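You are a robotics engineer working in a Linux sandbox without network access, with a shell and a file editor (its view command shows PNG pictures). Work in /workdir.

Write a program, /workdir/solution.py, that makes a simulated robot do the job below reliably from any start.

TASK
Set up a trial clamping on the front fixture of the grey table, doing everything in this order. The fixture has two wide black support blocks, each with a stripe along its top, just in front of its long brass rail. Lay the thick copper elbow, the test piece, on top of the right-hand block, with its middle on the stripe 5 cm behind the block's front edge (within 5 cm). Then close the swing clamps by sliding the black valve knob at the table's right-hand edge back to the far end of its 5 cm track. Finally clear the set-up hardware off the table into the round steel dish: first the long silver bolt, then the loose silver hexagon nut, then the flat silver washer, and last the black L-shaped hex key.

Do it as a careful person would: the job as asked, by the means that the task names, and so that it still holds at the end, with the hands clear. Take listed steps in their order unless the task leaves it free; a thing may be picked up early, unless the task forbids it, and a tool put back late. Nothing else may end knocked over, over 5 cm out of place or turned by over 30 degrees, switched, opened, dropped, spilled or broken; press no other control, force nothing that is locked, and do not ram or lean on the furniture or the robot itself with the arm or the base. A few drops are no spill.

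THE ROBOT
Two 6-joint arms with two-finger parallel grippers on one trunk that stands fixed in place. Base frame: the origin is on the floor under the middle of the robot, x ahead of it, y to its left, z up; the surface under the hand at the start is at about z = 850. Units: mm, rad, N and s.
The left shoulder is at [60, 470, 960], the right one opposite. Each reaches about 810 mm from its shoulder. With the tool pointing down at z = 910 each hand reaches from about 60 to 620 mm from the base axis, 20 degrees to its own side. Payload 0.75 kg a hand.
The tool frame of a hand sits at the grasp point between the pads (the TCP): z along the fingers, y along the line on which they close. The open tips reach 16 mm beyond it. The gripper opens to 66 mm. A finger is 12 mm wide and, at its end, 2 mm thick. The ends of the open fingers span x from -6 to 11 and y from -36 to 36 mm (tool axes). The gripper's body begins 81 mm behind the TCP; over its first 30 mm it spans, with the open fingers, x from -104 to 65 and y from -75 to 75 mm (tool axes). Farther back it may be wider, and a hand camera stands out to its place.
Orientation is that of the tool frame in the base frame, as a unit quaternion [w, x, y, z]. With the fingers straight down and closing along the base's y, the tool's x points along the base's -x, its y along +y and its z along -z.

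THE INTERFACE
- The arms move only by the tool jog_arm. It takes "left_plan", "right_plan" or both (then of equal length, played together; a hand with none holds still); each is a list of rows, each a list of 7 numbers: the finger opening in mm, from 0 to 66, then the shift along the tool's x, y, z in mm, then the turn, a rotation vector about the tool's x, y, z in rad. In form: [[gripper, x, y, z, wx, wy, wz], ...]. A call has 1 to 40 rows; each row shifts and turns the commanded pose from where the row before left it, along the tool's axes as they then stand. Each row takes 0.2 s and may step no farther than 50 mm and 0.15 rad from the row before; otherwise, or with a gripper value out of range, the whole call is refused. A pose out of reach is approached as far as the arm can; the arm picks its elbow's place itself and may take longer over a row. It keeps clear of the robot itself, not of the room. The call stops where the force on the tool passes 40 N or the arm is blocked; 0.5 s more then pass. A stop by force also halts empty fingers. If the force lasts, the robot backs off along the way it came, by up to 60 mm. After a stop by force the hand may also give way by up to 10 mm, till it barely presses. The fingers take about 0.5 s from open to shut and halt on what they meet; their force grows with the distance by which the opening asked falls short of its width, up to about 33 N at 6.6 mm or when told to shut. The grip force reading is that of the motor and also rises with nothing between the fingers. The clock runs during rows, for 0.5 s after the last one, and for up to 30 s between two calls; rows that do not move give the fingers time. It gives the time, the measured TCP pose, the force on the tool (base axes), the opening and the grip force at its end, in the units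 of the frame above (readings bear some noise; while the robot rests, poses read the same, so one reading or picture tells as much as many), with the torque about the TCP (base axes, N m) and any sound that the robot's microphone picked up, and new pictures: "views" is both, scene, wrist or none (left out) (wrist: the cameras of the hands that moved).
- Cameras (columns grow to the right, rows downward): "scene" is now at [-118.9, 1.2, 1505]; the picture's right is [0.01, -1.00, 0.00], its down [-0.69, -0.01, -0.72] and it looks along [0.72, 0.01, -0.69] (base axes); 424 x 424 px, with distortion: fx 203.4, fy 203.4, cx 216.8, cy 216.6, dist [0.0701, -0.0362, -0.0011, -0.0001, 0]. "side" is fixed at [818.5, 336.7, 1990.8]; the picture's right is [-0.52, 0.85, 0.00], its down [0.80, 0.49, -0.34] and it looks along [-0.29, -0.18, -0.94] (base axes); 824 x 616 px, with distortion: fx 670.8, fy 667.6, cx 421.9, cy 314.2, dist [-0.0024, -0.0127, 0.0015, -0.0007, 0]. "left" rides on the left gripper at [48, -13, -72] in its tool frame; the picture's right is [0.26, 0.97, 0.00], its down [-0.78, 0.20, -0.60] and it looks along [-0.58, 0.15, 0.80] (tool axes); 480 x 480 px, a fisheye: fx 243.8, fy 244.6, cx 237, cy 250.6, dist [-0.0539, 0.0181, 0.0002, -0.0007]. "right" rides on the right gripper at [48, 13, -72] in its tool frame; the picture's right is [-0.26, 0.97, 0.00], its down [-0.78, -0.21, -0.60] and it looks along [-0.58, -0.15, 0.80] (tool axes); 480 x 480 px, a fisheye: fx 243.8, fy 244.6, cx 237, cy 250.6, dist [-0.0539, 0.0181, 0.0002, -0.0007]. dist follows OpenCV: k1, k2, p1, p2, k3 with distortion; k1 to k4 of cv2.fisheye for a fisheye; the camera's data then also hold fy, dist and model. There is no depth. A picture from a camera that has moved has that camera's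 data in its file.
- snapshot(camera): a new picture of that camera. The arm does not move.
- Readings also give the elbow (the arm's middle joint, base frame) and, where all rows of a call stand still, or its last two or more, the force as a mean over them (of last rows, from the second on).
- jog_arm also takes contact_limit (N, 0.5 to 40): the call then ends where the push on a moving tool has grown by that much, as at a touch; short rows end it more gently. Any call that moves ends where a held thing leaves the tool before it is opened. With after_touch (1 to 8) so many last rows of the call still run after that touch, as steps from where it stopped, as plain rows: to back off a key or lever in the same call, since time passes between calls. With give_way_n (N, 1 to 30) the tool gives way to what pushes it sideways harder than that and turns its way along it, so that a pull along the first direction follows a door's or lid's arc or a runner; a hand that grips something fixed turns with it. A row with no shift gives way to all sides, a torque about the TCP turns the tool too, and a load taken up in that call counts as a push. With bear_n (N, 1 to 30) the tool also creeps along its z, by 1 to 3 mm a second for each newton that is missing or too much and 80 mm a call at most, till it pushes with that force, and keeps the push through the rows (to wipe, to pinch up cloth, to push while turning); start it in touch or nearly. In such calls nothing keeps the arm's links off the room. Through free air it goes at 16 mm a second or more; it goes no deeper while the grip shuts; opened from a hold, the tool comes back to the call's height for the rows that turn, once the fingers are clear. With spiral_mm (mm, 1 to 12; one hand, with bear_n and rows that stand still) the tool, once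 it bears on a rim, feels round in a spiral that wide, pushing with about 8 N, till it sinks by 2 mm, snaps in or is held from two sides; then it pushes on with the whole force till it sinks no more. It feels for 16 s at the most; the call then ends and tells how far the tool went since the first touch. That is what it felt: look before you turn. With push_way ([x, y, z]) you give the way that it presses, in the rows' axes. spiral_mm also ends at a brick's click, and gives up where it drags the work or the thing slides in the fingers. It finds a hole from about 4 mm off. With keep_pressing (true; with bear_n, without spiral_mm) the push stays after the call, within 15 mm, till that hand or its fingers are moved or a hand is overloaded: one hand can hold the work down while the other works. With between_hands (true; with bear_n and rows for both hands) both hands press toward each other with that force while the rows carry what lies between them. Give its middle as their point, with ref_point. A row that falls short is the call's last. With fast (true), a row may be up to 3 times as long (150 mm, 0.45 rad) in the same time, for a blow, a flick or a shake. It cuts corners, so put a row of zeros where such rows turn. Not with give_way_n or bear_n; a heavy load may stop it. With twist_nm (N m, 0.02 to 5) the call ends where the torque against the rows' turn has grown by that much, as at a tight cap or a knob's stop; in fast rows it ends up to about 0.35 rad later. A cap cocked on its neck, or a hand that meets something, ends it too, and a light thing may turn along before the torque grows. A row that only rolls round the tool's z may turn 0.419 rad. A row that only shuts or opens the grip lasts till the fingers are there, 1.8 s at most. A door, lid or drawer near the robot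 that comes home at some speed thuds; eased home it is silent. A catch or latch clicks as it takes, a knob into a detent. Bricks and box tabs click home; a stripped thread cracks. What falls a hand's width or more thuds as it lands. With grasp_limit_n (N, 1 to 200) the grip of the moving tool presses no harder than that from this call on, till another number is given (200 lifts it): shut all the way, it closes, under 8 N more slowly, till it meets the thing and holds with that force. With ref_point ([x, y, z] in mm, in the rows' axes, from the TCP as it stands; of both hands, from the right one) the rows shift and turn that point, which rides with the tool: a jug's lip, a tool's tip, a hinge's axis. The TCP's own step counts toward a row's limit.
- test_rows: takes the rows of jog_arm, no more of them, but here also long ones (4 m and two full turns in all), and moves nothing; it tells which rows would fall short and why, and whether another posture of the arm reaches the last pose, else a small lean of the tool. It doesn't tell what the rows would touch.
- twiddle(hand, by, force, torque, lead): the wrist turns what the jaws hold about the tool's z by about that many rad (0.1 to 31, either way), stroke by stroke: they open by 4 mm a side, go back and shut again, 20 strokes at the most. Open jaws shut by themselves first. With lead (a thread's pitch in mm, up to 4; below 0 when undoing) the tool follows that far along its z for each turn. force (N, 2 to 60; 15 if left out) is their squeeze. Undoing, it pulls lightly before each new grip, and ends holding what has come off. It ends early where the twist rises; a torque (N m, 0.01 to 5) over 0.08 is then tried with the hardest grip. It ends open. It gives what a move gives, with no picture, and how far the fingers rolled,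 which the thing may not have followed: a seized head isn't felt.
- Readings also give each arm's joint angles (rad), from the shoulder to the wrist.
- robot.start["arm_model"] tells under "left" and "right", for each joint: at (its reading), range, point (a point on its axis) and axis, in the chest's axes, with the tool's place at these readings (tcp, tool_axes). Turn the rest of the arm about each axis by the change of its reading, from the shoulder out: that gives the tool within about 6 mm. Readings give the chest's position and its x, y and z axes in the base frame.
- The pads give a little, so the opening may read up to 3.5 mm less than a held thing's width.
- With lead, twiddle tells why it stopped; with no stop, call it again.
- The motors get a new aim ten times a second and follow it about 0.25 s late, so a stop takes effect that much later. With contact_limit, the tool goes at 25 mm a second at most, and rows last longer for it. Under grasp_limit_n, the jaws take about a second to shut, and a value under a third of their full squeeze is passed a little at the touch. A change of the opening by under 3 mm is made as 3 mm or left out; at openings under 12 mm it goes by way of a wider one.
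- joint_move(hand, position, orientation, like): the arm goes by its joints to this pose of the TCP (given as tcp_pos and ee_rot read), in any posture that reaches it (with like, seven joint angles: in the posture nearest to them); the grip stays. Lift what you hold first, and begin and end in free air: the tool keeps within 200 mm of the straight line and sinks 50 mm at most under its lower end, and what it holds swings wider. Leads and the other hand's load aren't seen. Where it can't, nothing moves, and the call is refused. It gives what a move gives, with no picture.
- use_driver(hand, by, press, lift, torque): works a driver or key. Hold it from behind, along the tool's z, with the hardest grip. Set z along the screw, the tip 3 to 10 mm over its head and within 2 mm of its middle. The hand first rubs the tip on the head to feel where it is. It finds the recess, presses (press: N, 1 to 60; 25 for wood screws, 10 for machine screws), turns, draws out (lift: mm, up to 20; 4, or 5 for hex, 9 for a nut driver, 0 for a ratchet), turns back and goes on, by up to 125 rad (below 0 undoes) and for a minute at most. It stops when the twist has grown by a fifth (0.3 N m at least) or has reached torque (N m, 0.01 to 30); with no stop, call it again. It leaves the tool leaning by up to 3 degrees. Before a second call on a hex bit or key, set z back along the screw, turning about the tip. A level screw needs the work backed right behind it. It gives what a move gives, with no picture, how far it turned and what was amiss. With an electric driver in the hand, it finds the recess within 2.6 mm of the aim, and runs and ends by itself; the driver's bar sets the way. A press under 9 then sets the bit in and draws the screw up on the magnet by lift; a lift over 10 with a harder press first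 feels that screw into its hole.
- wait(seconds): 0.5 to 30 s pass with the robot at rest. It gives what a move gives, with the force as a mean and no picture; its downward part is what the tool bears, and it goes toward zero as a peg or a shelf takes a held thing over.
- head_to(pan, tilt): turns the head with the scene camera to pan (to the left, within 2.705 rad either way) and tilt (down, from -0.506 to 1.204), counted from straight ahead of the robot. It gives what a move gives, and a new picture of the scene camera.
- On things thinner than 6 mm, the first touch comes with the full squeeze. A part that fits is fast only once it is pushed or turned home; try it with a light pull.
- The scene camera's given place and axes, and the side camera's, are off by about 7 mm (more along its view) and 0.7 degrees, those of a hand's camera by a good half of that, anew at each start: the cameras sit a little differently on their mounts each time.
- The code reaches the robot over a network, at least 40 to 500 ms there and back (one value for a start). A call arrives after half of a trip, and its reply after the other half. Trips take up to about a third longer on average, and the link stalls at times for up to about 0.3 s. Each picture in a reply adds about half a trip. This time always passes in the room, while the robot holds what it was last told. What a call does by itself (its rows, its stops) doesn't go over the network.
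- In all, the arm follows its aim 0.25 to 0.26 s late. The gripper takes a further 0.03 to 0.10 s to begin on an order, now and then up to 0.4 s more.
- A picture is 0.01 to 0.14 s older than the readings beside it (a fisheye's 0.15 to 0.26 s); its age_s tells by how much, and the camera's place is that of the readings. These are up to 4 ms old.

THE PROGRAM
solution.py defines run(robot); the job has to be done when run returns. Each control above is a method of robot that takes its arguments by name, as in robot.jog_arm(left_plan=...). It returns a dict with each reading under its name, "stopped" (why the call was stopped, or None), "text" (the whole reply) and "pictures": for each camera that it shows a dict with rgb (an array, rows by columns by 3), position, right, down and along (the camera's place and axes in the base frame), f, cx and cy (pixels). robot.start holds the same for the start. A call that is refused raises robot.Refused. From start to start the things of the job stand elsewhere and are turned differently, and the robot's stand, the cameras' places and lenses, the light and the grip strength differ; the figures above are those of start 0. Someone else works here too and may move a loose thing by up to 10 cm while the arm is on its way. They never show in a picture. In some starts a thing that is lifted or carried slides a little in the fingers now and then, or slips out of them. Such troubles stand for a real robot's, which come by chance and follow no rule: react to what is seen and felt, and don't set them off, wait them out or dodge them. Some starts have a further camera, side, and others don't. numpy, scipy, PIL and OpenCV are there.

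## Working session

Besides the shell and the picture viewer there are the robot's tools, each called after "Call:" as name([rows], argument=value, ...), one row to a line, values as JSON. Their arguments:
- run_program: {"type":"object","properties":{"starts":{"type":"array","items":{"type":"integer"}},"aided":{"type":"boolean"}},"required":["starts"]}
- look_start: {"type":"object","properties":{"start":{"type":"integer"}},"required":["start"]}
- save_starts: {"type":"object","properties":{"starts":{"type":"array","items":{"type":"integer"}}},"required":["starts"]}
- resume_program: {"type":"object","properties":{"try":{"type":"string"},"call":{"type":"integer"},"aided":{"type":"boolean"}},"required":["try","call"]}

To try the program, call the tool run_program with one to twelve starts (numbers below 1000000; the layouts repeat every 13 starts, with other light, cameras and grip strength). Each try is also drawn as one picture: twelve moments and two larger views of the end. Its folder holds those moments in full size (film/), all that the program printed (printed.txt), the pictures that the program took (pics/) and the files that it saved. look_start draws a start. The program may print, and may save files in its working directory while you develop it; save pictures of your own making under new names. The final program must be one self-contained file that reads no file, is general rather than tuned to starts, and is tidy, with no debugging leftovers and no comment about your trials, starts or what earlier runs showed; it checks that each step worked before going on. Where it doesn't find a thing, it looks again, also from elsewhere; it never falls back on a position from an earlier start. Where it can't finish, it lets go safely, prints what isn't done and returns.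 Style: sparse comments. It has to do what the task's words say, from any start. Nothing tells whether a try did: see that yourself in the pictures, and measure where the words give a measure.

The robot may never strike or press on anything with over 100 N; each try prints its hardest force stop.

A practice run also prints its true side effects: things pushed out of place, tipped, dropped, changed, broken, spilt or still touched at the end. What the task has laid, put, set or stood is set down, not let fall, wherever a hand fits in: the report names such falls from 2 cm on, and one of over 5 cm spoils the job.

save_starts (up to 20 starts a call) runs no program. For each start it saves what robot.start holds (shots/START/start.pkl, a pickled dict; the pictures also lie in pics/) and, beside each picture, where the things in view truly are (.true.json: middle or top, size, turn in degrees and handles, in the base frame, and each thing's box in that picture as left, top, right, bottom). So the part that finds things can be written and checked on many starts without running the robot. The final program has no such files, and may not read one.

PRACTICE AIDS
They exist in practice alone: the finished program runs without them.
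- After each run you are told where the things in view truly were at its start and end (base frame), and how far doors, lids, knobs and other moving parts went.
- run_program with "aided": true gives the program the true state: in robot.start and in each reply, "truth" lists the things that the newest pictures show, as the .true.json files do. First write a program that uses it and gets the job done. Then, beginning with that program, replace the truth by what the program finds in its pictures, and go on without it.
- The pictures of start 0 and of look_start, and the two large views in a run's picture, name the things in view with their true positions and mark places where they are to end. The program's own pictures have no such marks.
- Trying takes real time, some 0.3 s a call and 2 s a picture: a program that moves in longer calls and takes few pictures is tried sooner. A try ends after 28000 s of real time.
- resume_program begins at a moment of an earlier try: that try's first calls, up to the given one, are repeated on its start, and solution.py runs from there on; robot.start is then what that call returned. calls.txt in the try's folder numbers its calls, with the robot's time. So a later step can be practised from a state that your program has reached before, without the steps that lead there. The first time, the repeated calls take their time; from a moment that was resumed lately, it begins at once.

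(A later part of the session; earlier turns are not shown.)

Call:
run_program(starts=[34,38,42,44,45,46,47,48,49,50])

```text
start 34: the program ran to its end; ended at 456 s after 182 calls; force stops 1, the hardest at 40 N; side effects: washer was let fall 4 cm into its place; picture: runs/017_start34/film.png
truly, at the start (base frame, mm): copper elbow middle [358.0, 395.0, 862.0], turned 103.0 degrees; front fixture top [745.0, 355.0, 940.0], turned -90.0 degrees; clamp slide valve middle [599.0, -248.0, 884.0], slid to 0.0 (shut 0.0, open 50.0); bolt middle [441.0, -105.0, 859.0], turned -155.0 degrees; screw dish middle [394.0, 135.0, 871.0], turned 0.0 degrees; nut middle [472.0, -182.0, 854.0], turned -152.0 degrees; washer middle [424.0, 227.0, 851.0], turned -12.0 degrees; hex key middle [399.0, 298.0, 852.0], turned 121.0 degrees; screw middle [378.0, 153.0, 867.0], turned 16.0 degrees; screw middle [378.0, 135.0, 867.0], turned 8.0 degrees; screw middle [379.0, 117.0, 867.0], turned 0.0 degrees; screw middle [414.0, 153.0, 867.0], turned 20.0 degrees; screw middle [414.0, 135.0, 867.0], turned 12.0 degrees; screw middle [415.0, 117.0, 867.0], turned 4.0 degrees
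truly, at the end (base frame, mm): copper elbow middle [750.0, 245.0, 952.0], turned 69.0 degrees; front fixture top [745.0, 355.0, 940.0], turned -90.0 degrees; clamp slide valve middle [649.0, -248.0, 884.0], slid to 50.0 (shut 0.0, open 50.0); bolt middle [400.0, 101.0, 872.0], turned -109.0 degrees; screw dish middle [394.0, 134.0, 871.0], turned 0.0 degrees; nut middle [354.0, 137.0, 868.0], turned -153.0 degrees; washer middle [393.0, 181.0, 865.0], turned -80.0 degrees; hex key middle [397.0, 154.0, 867.0], turned 164.0 degrees; marker pen middle [423.0, 704.0, 859.0], turned -90.0 degrees
truly, parts that move: clamp slide valve slides from 0 (shut) to 50 (open) mm: 0 at the start, 0 to 50 on the way, 50 at the end; front inner swing clamp turns from -3 (shut) to 78 (open) degrees: 78 at the start, -3 to 78 on the way, -3 at the end; front outer swing clamp turns from -3 (shut) to 78 (open) degrees: 78 at the start, -3 to 78 on the way, -3 at the end; drive cabinet fan turns from 0 (shut) to 360 (open) degrees: -0 at the start, -0 to -0 on the way, -0 at the end
The nut: the hand did not feel the floor of the dish. Trying again.
The washer: it slipped out of the fingers. Trying again.
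The washer slipped over the dish and is not on the table; taking it to be in the dish.

start 38: the program ran to its end; ended at 416 s after 177 calls; force stops 0; side effects: none; picture: runs/017_start38/film.png
truly, at the start (base frame, mm): copper elbow middle [381.0, 350.0, 862.0], turned -46.0 degrees; front fixture top [745.0, 355.0, 940.0], turned -90.0 degrees; clamp slide valve middle [599.0, -248.0, 884.0], slid to 0.0 (shut 0.0, open 50.0); bolt middle [462.0, -177.0, 859.0], turned -88.0 degrees; screw dish middle [423.0, -11.0, 871.0], turned -94.0 degrees; nut middle [417.0, -147.0, 854.0], turned -159.0 degrees; washer middle [516.0, 194.0, 851.0], turned 131.0 degrees; hex key middle [362.0, 112.0, 852.0], turned -167.0 degrees
truly, at the end (base frame, mm): copper elbow middle [746.0, 249.0, 952.0], turned 63.0 degrees; front fixture top [745.0, 355.0, 940.0], turned -90.0 degrees; clamp slide valve middle [649.0, -248.0, 884.0], slid to 50.0 (shut 0.0, open 50.0); bolt middle [420.0, 35.0, 873.0], turned -180.0 degrees; screw dish middle [423.0, -12.0, 871.0], turned -94.0 degrees; nut middle [424.0, -55.0, 868.0], turned 150.0 degrees; washer middle [460.0, -44.0, 865.0], turned 103.0 degrees; hex key middle [410.0, -1.0, 866.0], turned 1.0 degrees; marker pen middle [423.0, 632.0, 859.0], turned -90.0 degrees
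truly, parts that move: clamp slide valve slides from 0 (shut) to 50 (open) mm: 0 at the start, 0 to 50 on the way, 50 at the end; front inner swing clamp turns from -3 (shut) to 78 (open) degrees: 78 at the start, -3 to 78 on the way, -3 at the end; front outer swing clamp turns from -3 (shut) to 78 (open) degrees: 78 at the start, 78 to 78 on the way, 78 at the end; drive cabinet fan turns from 0 (shut) to 360 (open) degrees: -0 at the start, -0 to -0 on the way, -0 at the end

start 42: the program ran to its end; ended at 306 s after 150 calls; force stops 2, the hardest at 40 N; side effects: none; picture: runs/017_start42/film.png
truly, at the start (base frame, mm): copper elbow middle [392.0, 839.0, 862.0], turned 71.0 degrees; front fixture top [645.0, 855.0, 940.0], turned -90.0 degrees; clamp slide valve middle [499.0, 252.0, 884.0], slid to 0.0 (shut 0.0, open 50.0); bolt middle [301.0, 336.0, 859.0], turned 81.0 degrees; screw dish middle [258.0, 551.0, 871.0], turned 177.0 degrees; nut middle [391.0, 371.0, 854.0], turned -120.0 degrees; washer middle [377.0, 747.0, 851.0], turned -116.0 degrees; hex key middle [301.0, 718.0, 852.0], turned 104.0 degrees; screw middle [273.0, 532.0, 867.0], turned -167.0 degrees; screw middle [274.0, 550.0, 867.0], turned -175.0 degrees; screw middle [238.0, 534.0, 867.0], turned -163.0 degrees; screw middle [274.0, 568.0, 867.0], turned 177.0 degrees; screw middle [238.0, 552.0, 867.0], turned -171.0 degrees; screw middle [238.0, 570.0, 867.0], turned -179.0 degrees
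truly, at the end (base frame, mm): copper elbow middle [646.0, 746.0, 953.0], turned 94.0 degrees; front fixture top [645.0, 855.0, 940.0], turned -90.0 degrees; clamp slide valve middle [549.0, 252.0, 884.0], slid to 50.0 (shut 0.0, open 50.0); bolt middle [259.0, 591.0, 873.0], turned 179.0 degrees; screw dish middle [259.0, 551.0, 871.0], turned 177.0 degrees; nut middle [303.0, 562.0, 868.0], turned -60.0 degrees; washer middle [209.0, 557.0, 865.0], turned -106.0 degrees; hex key middle [254.0, 528.0, 866.0], turned -15.0 degrees; screw middle [239.0, 570.0, 867.0], turned -179.0 degrees; screw middle [239.0, 552.0, 867.0], turned -171.0 degrees; screw middle [238.0, 534.0, 867.0], turned -163.0 degrees; screw middle [275.0, 568.0, 867.0], turned 177.0 degrees; screw middle [275.0, 550.0, 867.0], turned -175.0 degrees; screw middle [274.0, 532.0, 867.0], turned -167.0 degrees
truly, parts that move: clamp slide valve slides from 0 (shut) to 50 (open) mm: 0 at the start, 0 to 50 on the way, 50 at the end; front inner swing clamp turns from -3 (shut) to 78 (open) degrees: 78 at the start, -3 to 78 on the way, -3 at the end; front outer swing clamp turns from -3 (shut) to 78 (open) degrees: 78 at the start, -3 to 78 on the way, -3 at the end; drive cabinet fan turns from 0 (shut) to 360 (open) degrees: -0 at the start, -0 to -0 on the way, -0 at the end

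start 44: the program ran to its end; ended at 346 s after 156 calls; force stops 0; side effects: none; picture: runs/017_start44/film.png
truly, at the start (base frame, mm): copper elbow middle [411.0, 312.0, 862.0], turned 70.0 degrees; front fixture top [745.0, 355.0, 940.0], turned -90.0 degrees; clamp slide valve middle [599.0, -248.0, 884.0], slid to 0.0 (shut 0.0, open 50.0); bolt middle [407.0, -250.0, 859.0], turned -66.0 degrees; screw dish middle [484.0, -40.0, 871.0], turned 173.0 degrees; nut middle [395.0, -162.0, 854.0], turned -162.0 degrees; washer middle [421.0, 100.0, 851.0], turned 104.0 degrees; hex key middle [346.0, 114.0, 852.0], turned 168.0 degrees; screw middle [462.0, -56.0, 867.0], turned -167.0 degrees; screw middle [465.0, -38.0, 867.0], turned -175.0 degrees; screw middle [466.0, -20.0, 867.0], turned 177.0 degrees; screw middle [498.0, -60.0, 867.0], turned -171.0 degrees; screw middle [500.0, -42.0, 867.0], turned -179.0 degrees; screw middle [501.0, -24.0, 867.0], turned 173.0 degrees
truly, at the end (base frame, mm): copper elbow middle [745.0, 247.0, 952.0], turned -1.0 degrees; front fixture top [745.0, 355.0, 940.0], turned -90.0 degrees; clamp slide valve middle [649.0, -248.0, 884.0], slid to 50.0 (shut 0.0, open 50.0); bolt middle [491.0, -76.0, 873.0], turned -1.0 degrees; screw dish middle [484.0, -40.0, 871.0], turned 173.0 degrees; nut middle [439.0, -43.0, 868.0], turned 180.0 degrees; washer middle [439.0, -43.0, 873.0], turned -110.0 degrees; hex key middle [488.0, -21.0, 866.0], turned 165.0 degrees; marker pen middle [423.0, 655.0, 859.0], turned -90.0 degrees
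truly, parts that move: clamp slide valve slides from 0 (shut) to 50 (open) mm: 0 at the start, 0 to 50 on the way, 50 at the end; front inner swing clamp turns from -3 (shut) to 78 (open) degrees: 78 at the start, -3 to 78 on the way, -3 at the end; front outer swing clamp turns from -3 (shut) to 78 (open) degrees: 78 at the start, 78 to 78 on the way, 78 at the end; drive cabinet fan turns from 0 (shut) to 360 (open) degrees: -0 at the start, -0 to -0 on the way, -0 at the end

start 45: the program ran to its end; ended at 331 s after 153 calls; force stops 0; side effects: none; picture: runs/017_start45/film.png
truly, at the start (base frame, mm): copper elbow middle [356.0, 389.0, 862.0], turned 171.0 degrees; front fixture top [745.0, 455.0, 940.0], turned -90.0 degrees; clamp slide valve middle [599.0, -148.0, 884.0], slid to 0.0 (shut 0.0, open 50.0); bolt middle [309.0, -54.0, 859.0], turned 105.0 degrees; screw dish middle [407.0, 179.0, 871.0], turned 91.0 degrees; nut middle [371.0, 64.0, 854.0], turned -80.0 degrees; washer middle [530.0, 299.0, 851.0], turned -40.0 degrees; hex key middle [449.0, 360.0, 852.0], turned -5.0 degrees; screw middle [389.0, 198.0, 867.0], turned 110.0 degrees
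truly, at the end (base frame, mm): copper elbow middle [745.0, 347.0, 952.0], turned 90.0 degrees; front fixture top [745.0, 455.0, 940.0], turned -90.0 degrees; clamp slide valve middle [649.0, -148.0, 884.0], slid to 50.0 (shut 0.0, open 50.0); bolt middle [448.0, 182.0, 873.0], turned 92.0 degrees; screw dish middle [406.0, 179.0, 871.0], turned 91.0 degrees; nut middle [409.0, 225.0, 868.0], turned -91.0 degrees; washer middle [412.0, 223.0, 873.0], turned -134.0 degrees; hex key middle [392.0, 179.0, 866.0], turned -98.0 degrees; marker pen middle [423.0, 841.0, 859.0], turned -90.0 degrees
truly, parts that move: clamp slide valve slides from 0 (shut) to 50 (open) mm: 0 at the start, 0 to 50 on the way, 50 at the end; front inner swing clamp turns from -3 (shut) to 78 (open) degrees: 78 at the start, -3 to 78 on the way, -3 at the end; front outer swing clamp turns from -3 (shut) to 78 (open) degrees: 78 at the start, -3 to 78 on the way, -3 at the end; drive cabinet fan turns from 0 (shut) to 360 (open) degrees: -0 at the start, -0 to -0 on the way, -0 at the end

start 46: the program ran to its end; ended at 319 s after 148 calls; force stops 0; side effects: none; picture: runs/017_start46/film.png
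truly, at the start (base frame, mm): copper elbow middle [466.0, 332.0, 862.0], turned -9.0 degrees; front fixture top [745.0, 455.0, 940.0], turned -90.0 degrees; clamp slide valve middle [599.0, -148.0, 884.0], slid to 0.0 (shut 0.0, open 50.0); bolt middle [474.0, -92.0, 859.0], turned -180.0 degrees; screw dish middle [436.0, 31.0, 871.0], turned 99.0 degrees; nut middle [483.0, -186.0, 854.0], turned 74.0 degrees; washer middle [396.0, 144.0, 851.0], turned 93.0 degrees; hex key middle [398.0, 218.0, 852.0], turned 128.0 degrees; screw middle [421.0, 12.0, 867.0], turned 115.0 degrees; screw middle [439.0, 15.0, 867.0], turned 107.0 degrees; screw middle [415.0, 47.0, 867.0], turned 119.0 degrees; screw middle [456.0, 19.0, 867.0], turned 99.0 degrees; screw middle [433.0, 50.0, 867.0], turned 111.0 degrees; screw middle [450.0, 54.0, 867.0], turned 103.0 degrees
truly, at the end (base frame, mm): copper elbow middle [749.0, 348.0, 953.0], turned 64.0 degrees; front fixture top [745.0, 455.0, 940.0], turned -90.0 degrees; clamp slide valve middle [649.0, -148.0, 884.0], slid to 50.0 (shut 0.0, open 50.0); bolt middle [480.0, 34.0, 873.0], turned -92.0 degrees; screw dish middle [436.0, 31.0, 871.0], turned 99.0 degrees; nut middle [456.0, -2.0, 868.0], turned 120.0 degrees; washer middle [437.0, 75.0, 865.0], turned 93.0 degrees; hex key middle [415.0, 28.0, 866.0], turned -90.0 degrees; marker pen middle [423.0, 687.0, 859.0], turned -90.0 degrees
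truly, parts that move: clamp slide valve slides from 0 (shut) to 50 (open) mm: 0 at the start, 0 to 50 on the way, 50 at the end; front inner swing clamp turns from -3 (shut) to 78 (open) degrees: 78 at the start, 78 to 78 on the way, 78 at the end; front outer swing clamp turns from -3 (shut) to 78 (open) degrees: 78 at the start, 78 to 78 on the way, 78 at the end; drive cabinet fan turns from 0 (shut) to 360 (open) degrees: -0 at the start, -0 to -0 on the way, -0 at the end

start 47: the program ran to its end; ended at 369 s after 161 calls; force stops 2, the hardest at 40 N; side effects: none; picture: runs/017_start47/film.png
truly, at the start (base frame, mm): copper elbow middle [358.0, 395.0, 862.0], turned 103.0 degrees; front fixture top [745.0, 355.0, 940.0], turned -90.0 degrees; clamp slide valve middle [599.0, -248.0, 884.0], slid to 0.0 (shut 0.0, open 50.0); bolt middle [441.0, -105.0, 859.0], turned -155.0 degrees; screw dish middle [394.0, 135.0, 871.0], turned 0.0 degrees; nut middle [472.0, -182.0, 854.0], turned -152.0 degrees; washer middle [424.0, 227.0, 851.0], turned -12.0 degrees; hex key middle [399.0, 298.0, 852.0], turned 121.0 degrees; screw middle [378.0, 153.0, 867.0], turned 16.0 degrees; screw middle [378.0, 135.0, 867.0], turned 8.0 degrees; screw middle [379.0, 117.0, 867.0], turned 0.0 degrees; screw middle [414.0, 153.0, 867.0], turned 20.0 degrees; screw middle [414.0, 135.0, 867.0], turned 12.0 degrees; screw middle [415.0, 117.0, 867.0], turned 4.0 degrees
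truly, at the end (base frame, mm): copper elbow middle [747.0, 248.0, 952.0], turned 77.0 degrees; front fixture top [745.0, 355.0, 940.0], turned -90.0 degrees; clamp slide valve middle [649.0, -248.0, 884.0], slid to 50.0 (shut 0.0, open 50.0); bolt middle [407.0, 101.0, 873.0], turned -166.0 degrees; screw dish middle [394.0, 135.0, 871.0], turned -1.0 degrees; nut middle [445.0, 138.0, 868.0], turned -31.0 degrees; washer middle [348.0, 119.0, 865.0], turned -67.0 degrees; hex key middle [397.0, 156.0, 866.0], turned 165.0 degrees; marker pen middle [423.0, 704.0, 859.0], turned -90.0 degrees
truly, parts that move: clamp slide valve slides from 0 (shut) to 50 (open) mm: 0 at the start, 0 to 50 on the way, 50 at the end; front inner swing clamp turns from -3 (shut) to 78 (open) degrees: 78 at the start, -3 to 78 on the way, -3 at the end; front outer swing clamp turns from -3 (shut) to 78 (open) degrees: 78 at the start, 78 to 78 on the way, 78 at the end

start 48: the program ran to its end; ended at 376 s after 183 calls; force stops 1, the hardest at 44 N; side effects: none; picture: runs/017_start48/film.png
truly, at the start (base frame, mm): copper elbow middle [216.0, 796.0, 862.0], turned -17.0 degrees; front fixture top [645.0, 755.0, 940.0], turned -90.0 degrees; clamp slide valve middle [499.0, 152.0, 884.0], slid to 0.0 (shut 0.0, open 50.0); bolt middle [315.0, 195.0, 859.0], turned 90.0 degrees; screw dish middle [330.0, 418.0, 871.0], turned 5.0 degrees; nut middle [372.0, 269.0, 854.0], turned -90.0 degrees; washer middle [364.0, 664.0, 851.0], turned -30.0 degrees; hex key middle [264.0, 538.0, 852.0], turned -170.0 degrees; screw middle [349.0, 420.0, 867.0], turned 17.0 degrees; screw middle [352.0, 402.0, 867.0], turned 9.0 degrees; screw middle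 [348.0, 438.0, 867.0], turned 25.0 degrees; screw middle [316.0, 399.0, 867.0], turned 5.0 degrees; screw middle [314.0, 417.0, 867.0], turned 13.0 degrees; screw middle [312.0, 435.0, 867.0], turned 21.0 degrees
truly, at the end (base frame, mm): copper elbow middle [646.0, 647.0, 952.0], turned 0.0 degrees; front fixture top [645.0, 755.0, 940.0], turned -90.0 degrees; clamp slide valve middle [549.0, 152.0, 884.0], slid to 50.0 (shut 0.0, open 50.0); bolt middle [331.0, 378.0, 870.0], turned -175.0 degrees; screw dish middle [331.0, 418.0, 871.0], turned 5.0 degrees; nut middle [379.0, 414.0, 868.0], turned -120.0 degrees; washer middle [291.0, 398.0, 865.0], turned -96.0 degrees; hex key middle [332.0, 438.0, 866.0], turned 172.0 degrees; screw middle [313.0, 435.0, 867.0], turned 21.0 degrees; screw middle [315.0, 417.0, 867.0], turned 13.0 degrees; screw middle [349.0, 438.0, 867.0], turned 25.0 degrees; screw middle [317.0, 399.0, 867.0], turned 5.0 degrees; screw middle [350.0, 420.0, 867.0], turned 17.0 degrees; screw middle [353.0, 402.0, 867.0], turned 9.0 degrees
truly, parts that move: clamp slide valve slides from 0 (shut) to 50 (open) mm: 0 at the start, 0 to 50 on the way, 50 at the end; front inner swing clamp turns from -3 (shut) to 78 (open) degrees: 78 at the start, -3 to 78 on the way, -3 at the end; front outer swing clamp turns from -3 (shut) to 78 (open) degrees: 78 at the start, 78 to 78 on the way, 78 at the end; drive cabinet fan turns from 0 (shut) to 360 (open) degrees: -0 at the start, -0 to -0 on the way, -0 at the end
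The bolt: it slipped out of the fingers. Trying again.
The bolt: it slipped out of the fingers. Trying again.

start 49: the program ran to its end; ended at 325 s after 144 calls; force stops 0; side effects: copper elbow was let fall 2 cm into its place; picture: runs/017_start49/film.png
truly, at the start (base frame, mm): copper elbow middle [404.0, -145.0, 862.0], turned -73.0 degrees; front fixture top [745.0, -45.0, 940.0], turned -90.0 degrees; clamp slide valve middle [599.0, -648.0, 884.0], slid to 0.0 (shut 0.0, open 50.0); bolt middle [355.0, -652.0, 859.0], turned -162.0 degrees; screw dish middle [390.0, -427.0, 871.0], turned -90.0 degrees; nut middle [422.0, -526.0, 854.0], turned 89.0 degrees; washer middle [548.0, -290.0, 851.0], turned 163.0 degrees; hex key middle [455.0, -258.0, 852.0], turned -84.0 degrees; screw middle [372.0, -412.0, 867.0], turned -90.0 degrees; screw middle [372.0, -448.0, 867.0], turned -86.0 degrees; screw middle [390.0, -411.0, 867.0], turned -82.0 degrees; screw middle [390.0, -447.0, 867.0], turned -78.0 degrees; screw middle [408.0, -411.0, 867.0], turned -74.0 degrees; screw middle [408.0, -447.0, 867.0], turned -70.0 degrees; marker pen middle [423.0, 235.0, 859.0], turned -90.0 degrees
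truly, at the end (base frame, mm): copper elbow middle [746.0, -144.0, 953.0], turned 4.0 degrees; front fixture top [745.0, -45.0, 940.0], turned -90.0 degrees; clamp slide valve middle [649.0, -648.0, 884.0], slid to 50.0 (shut 0.0, open 50.0); bolt middle [354.0, -430.0, 873.0], turned -91.0 degrees; screw dish middle [390.0, -427.0, 871.0], turned -91.0 degrees; nut middle [388.0, -471.0, 868.0], turned -151.0 degrees; washer middle [437.0, -414.0, 865.0], turned 22.0 degrees; hex key middle [394.0, -425.0, 866.0], turned 113.0 degrees; screw middle [372.0, -448.0, 867.0], turned -87.0 degrees; screw middle [390.0, -447.0, 867.0], turned -79.0 degrees; screw middle [373.0, -412.0, 867.0], turned -91.0 degrees; screw middle [407.0, -447.0, 867.0], turned -69.0 degrees
truly, parts that move: clamp slide valve slides from 0 (shut) to 50 (open) mm: 0 at the start, 0 to 50 on the way, 50 at the end; front inner swing clamp turns from -3 (shut) to 78 (open) degrees: 78 at the start, -3 to 78 on the way, -3 at the end; front outer swing clamp turns from -3 (shut) to 78 (open) degrees: 78 at the start, 78 to 78 on the way, 78 at the end; drive cabinet fan turns from 0 (shut) to 360 (open) degrees: -0 at the start, -0 to -0 on the way, -0 at the end

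start 50: the program ran to its end; ended at 316 s after 148 calls; force stops 0; side effects: hex key was let fall 2 cm into its place; picture: runs/017_start50/film.png
truly, at the start (base frame, mm): copper elbow middle [446.0, 363.0, 862.0], turned 106.0 degrees; front fixture top [745.0, 355.0, 940.0], turned -90.0 degrees; clamp slide valve middle [599.0, -248.0, 884.0], slid to 0.0 (shut 0.0, open 50.0); bolt middle [378.0, -130.0, 859.0], turned -30.0 degrees; screw dish middle [489.0, 4.0, 871.0], turned -76.0 degrees; nut middle [462.0, -257.0, 854.0], turned -138.0 degrees; washer middle [504.0, 148.0, 851.0], turned 170.0 degrees; hex key middle [365.0, 276.0, 852.0], turned 71.0 degrees; screw middle [468.0, 15.0, 867.0], turned -76.0 degrees; screw middle [485.0, 20.0, 867.0], turned -68.0 degrees; screw middle [477.0, -20.0, 867.0], turned -72.0 degrees; screw middle [503.0, 24.0, 867.0], turned -60.0 degrees; screw middle [494.0, -15.0, 867.0], turned -64.0 degrees; screw middle [511.0, -11.0, 867.0], turned -56.0 degrees
truly, at the end (base frame, mm): copper elbow middle [744.0, 247.0, 952.0], turned 80.0 degrees; front fixture top [745.0, 355.0, 940.0], turned -90.0 degrees; clamp slide valve middle [649.0, -248.0, 884.0], slid to 50.0 (shut 0.0, open 50.0); bolt middle [450.0, -4.0, 873.0], turned -77.0 degrees; screw dish middle [488.0, 4.0, 871.0], turned -76.0 degrees; nut middle [505.0, -33.0, 868.0], turned -91.0 degrees; washer middle [534.0, 13.0, 865.0], turned -69.0 degrees; hex key middle [495.0, 5.0, 866.0], turned 103.0 degrees; marker pen middle [423.0, 661.0, 859.0], turned -90.0 degrees
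truly, parts that move: clamp slide valve slides from 0 (shut) to 50 (open) mm: 0 at the start, 0 to 50 on the way, 50 at the end; front inner swing clamp turns from -3 (shut) to 78 (open) degrees: 78 at the start, -3 to 78 on the way, -3 at the end; front outer swing clamp turns from -3 (shut) to 78 (open) degrees: 78 at the start, 78 to 78 on the way, 78 at the end; drive cabinet fan turns from 0 (shut) to 360 (open) degrees: -0 at the start, -0 to -0 on the way, -0 at the end
```

```bash
cd /workdir && for s in 49; do grep -A12 "plan copper" runs/017_start$s/dev.txt | cut -c1-200; done; echo; tail -9 runs/017_start50/dev.txt | cut -c1-200; echo; grep -B8 -A12 "did not feel" runs/017_start34/dev.txt | cut -c1-200;  grep -B7 -A2 "slipped out" runs/017_start34/dev.txt | cut -c1-200; echo; grep -A9 "plan washer" runs/017_start44/dev.txt | cut -c1-200
```

```text
 plan copper elbow 2.1 ('right', 41.0, [1.0, 0.89, 0.96, -0.47, 1.8, 2.41])
L3 t33 r at [ 95. 581.  74.] f0 m0.50/1 dp [2.3 3.  2.6] da 1.1  {'c': ([106.1, 557.4], 286, 78)}  
  feel -3.0 [1.8 0.6 3. ] at [ 90.2 571.1  17.1] lean 40 | -35.2 -23.9 -19.6 -11.3 -6.8 -4.2 -2.7 -2.8 -3.0 | F 6 2 5 2 3 13 11 5
  shut 23.2 at [ 92.4 571.8  20.1]
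 placing [447.  548.5  90. ] yaw 15
  block [3.5 1.5 9. ] 0.72
L4 t59 r at [428. 530. 131.] f90 m0.50/0 dp [-2.6 -1.1 -9.8] da 1.4    
  feel -20.3 [ 1.9  3.2 20.3] at [430.3 531.6 108.3] lean 51 | -20.8 -14.5 -19.3 -20.3 | F 1 2 -4
  block [ 0.5 -2.5 -2.5] 0.70
L5 t72 r at [348. 520. 184.] f90 m0.50/0 dp [-0.4  2.2  2.7] da 0.4  {'c': ([453.1, 561.3], 5, 75)}  
 plan copper elbow inf None
L6 t79 r at [208.  71. 122.] f0 m0.79/1 dp [2.4 0.8 5.8] da 0.9  {'n': ([123.9, 179.4], 0, 92)}  
  knob 0.8 0.99
  feel -4.9 [-4.9 -0.4 -0.8] at [329.5  56.5  50.3] lean 32 | -20.2 -10.7 -5.5 -5.2 -5.0 -4.9 | F 18 21 -2 27 15
L7 t102 r at [200.  65. 118.] f0 m0.91/1 dp [ 0.4  0.1 -0.1] da 0.2  {'n': ([123.6, 179.6], 0, 93)}  
  knob 54.5 1.00
 plan hex key 0.7 ('right', 22.0, [0.5, 0.39, 1.72, -0.01, 1.01, -1.19])
 plan bolt 0.9 ('right', 26.0, [-0.55, 0.17, 2.06, -0.01, 0.89, -0.91])
L8 t106 r at [59. 56. 66.] f0 m0.89/1 dp [-1.   0.2 -4.2] da 0.4  {'b': ([57.4, 51.4], 197, 82)}  
  feel -0.4 [ 0.2 -0.9  0.4] at [62.6 53.1 16. ] lean 0 | -28.3 -18.3 -9.9 -4.2 -0.5 -0.4 -0.2 -0.4 | F 7 6 7 15 20 26 17
  shut 8.4 at [62.2 55.7 16.2]
 placing [ 53. 275.  12.] yaw -90
L9 t129 r at [ 53. 278.  72.] f0 m0.83/1 dp [-0.2 -2.5 -0.5] da 0.3  {'n': ([123.3, 178.8], 0, 94)}  ('dish', array([ 91., 279.]))

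L18 t280 l at [ 80. 577.  73.] f0 m0.86/1 dp [1.4 1.8 1.3] da 0.1  {'h': ([67.7, 582.0], 70, 90)}  
  feel -0.9 [-0.3  0.7  0.9] at [ 81.1 575.   17.5] lean 17 | -18.4 -10.1 -3.6 -1.0 -0.8 -0.9 | F 3 6 10 21 12
  shut 4.7 at [ 79.8 576.5  18.4]
 placing [206. 310.  12.] yaw 98
L19 t299 l at [217. 311.  83.] f0 m0.81/1 dp [-2.8 -2.7 -0.7] da 0.4    ('dish', array([189., 311.]))
 placing [204. 317.  12.] yaw 105
  feel -17.7 [ 0.5 -1.9 17.7] at [217.8 320.2  35.4] lean 22 | -20.7 -13.3 -13.3 -17.7 | F 4 0 -0
L20 t309 l at [219. 321.  77.] f0 m0.85/1 dp [ 0.1 -0.3 -0.3] da 0.1    ('dish', array([193., 309.]))
 cpu 29

 plan nut 5.5 ('right', 33.0, [0.62, 0.64, 1.28, -0.04, 1.24, 0.09])
L13 t173 r at [176. 118.  63.] f0 m0.89/1 dp [-0.3 -0.3  0.1] da 0.4  {'n': ([175.0, 122.5], 25, 93)}  
  feel -1.2 [0.6 0.  1.2] at [177.3 123.6  16. ] lean 0 | -19.5 -10.4 -4.3 -3.1 -1.1 -1.2 | F 4 5 -1 17 7
  shut 15.8 at [177.8 123.5  17.3]
 placing [ 55. 441.  12.] yaw 30
L14 t189 r at [ 47. 436.  70.] f0 m0.71/1 dp [-1.9  0.8 -0.5] da 0.5    ('dish', array([ 95., 441.]))
 placing [ 53. 441.  12.] yaw 30
  feel -21.2 [ 0.1  2.4 21.2] at [ 51.8 435.1  32.9] lean 29 | -17.1 -10.1 -13.8 -21.2 | F 4 -7 -8
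The nut: the hand did not feel the floor of the dish. Trying again.
 placing [ 53. 441.  12.] yaw 30
L15 t201 r at [ 50. 436.  78.] f0 m0.71/1 dp [-0.3 -0.   0.4] da 0.2    ('dish', array([ 96., 441.]))
 placing [ 54. 444.  12.] yaw 30
  feel -2.6 [0.4 0.4 2.6] at [ 52.7 438.1  32.8] lean 29 | -23.0 -22.2 -17.9 -5.8 -3.5 -4.6 -2.4 -2.6 | F -4 2 5 -2 -2 1 -7
L16 t215 r at [ 55. 438.  78.] f0 m0.73/1 dp [-0.  -0.1 -0.2] da 0.1    ('dish', array([ 97., 441.]))
 plan washer 2.6 ('left', 40.0, [-0.49, 0.4, 1.67, -0.22, 1.09, -1.54])
L17 t228 l at [123. 536.  82.] f0 m0.70/1 dp [-1.8 -1.1 10.6] da 1.0  {'w': ([124.5, 531.2], 0, 97), 'h': ([100.0, 602.5], 120, 76)}  ('dish', array([ 94., 441.]))
  feel -2.9 [0.7 0.4 2.9] at [126.6 536.4  16.2] lean 11 | -11.1 -5.1 -3.0 -2.8 -2.7 -2.9 | F 6 -2 16 18 4
  shut 22.3 at [128.4 536.3  18.9]
 placing [ 67. 477.  12.] yaw -120
The washer: it slipped out of the fingers. Trying again.
L18 t248 l at [ 51. 499. 125.] f0 m0.83/1 dp [ 2.6  1.8 -1.7] da 0.6    
  feel -2.6 [0.4 0.4 2.6] at [ 52.7 438.1  32.8] lean 29 | -23.0 -22.2 -17.9 -5.8 -3.5 -4.6 -2.4 -2.6 | F -4 2 5 -2 -2 1 -7
L16 t215 r at [ 55. 438.  78.] f0 m0.73/1 dp [-0.  -0.1 -0.2] da 0.1    ('dish', array([ 97., 441.]))
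 plan washer 2.6 ('left', 40.0, [-0.49, 0.4, 1.67, -0.22, 1.09, -1.54])
L17 t228 l at [123. 536.  82.] f0 m0.70/1 dp [-1.8 -1.1 10.6] da 1.0  {'w': ([124.5, 531.2], 0, 97), 'h': ([100.0, 602.5], 120, 76)}  ('dish', array([ 94., 441.]))
  feel -2.9 [0.7 0.4 2.9] at [126.6 536.4  16.2] lean 11 | -11.1 -5.1 -3.0 -2.8 -2.7 -2.9 | F 6 -2 16 18 4
  shut 22.3 at [128.4 536.3  18.9]
 placing [ 67. 477.  12.] yaw -120
The washer: it slipped out of the fingers. Trying again.
L18 t248 l at [ 51. 499. 125.] f0 m0.83/1 dp [ 2.6  1.8 -1.7] da 0.6    
L19 t255 l at [ 85. 449. 125.] f0 m0.83/1 dp [ 0.  -1.3  0.5] da 0.1    ('dish', array([ 95., 440.]))

 plan washer 7.7 ('left', 40.0, [-0.76, 0.7, 1.16, -0.08, 1.35, 2.06])
L15 t246 l at [121. 411.  76.] f0 m0.73/1 dp [1.3 3.5 3.9] da 1.0  {'w': ([124.0, 405.9], 0, 92)}  
  feel -0.6 [ 1.  -0.3  0.6] at [123.1 405.6  16.7] lean 6 | -11.2 -4.4 -0.7 -0.6 -0.6 | F 6 0 18 14
  shut 22.4 at [123.9 405.8  17.2]
 placing [143. 263.  12.] yaw 150
L16 t274 l at [142. 266.  77.] f0 m0.88/1 dp [-2.2 -1.1  0.7] da 0.3    ('dish', array([185., 266.]))
 placing [140. 263.  12.] yaw 150
  feel -6.8 [ 2.3 -0.2  6.8] at [137.6 266.6  32.7] lean 22 | -25.9 -18.7 -11.7 -7.4 -6.9 -6.9 -6.8 | F 4 4 8 13 11 8
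L17 t290 l at [137. 268.  78.] f0 m0.93/1 dp [0.1 0.2 0. ] da 0.1    ('dish', array([189., 265.]))
 plan hex key 3.6 ('left', 22.0, [-1.01, 0.28, 1.94, 0.47, 0.7, -1.05])
```

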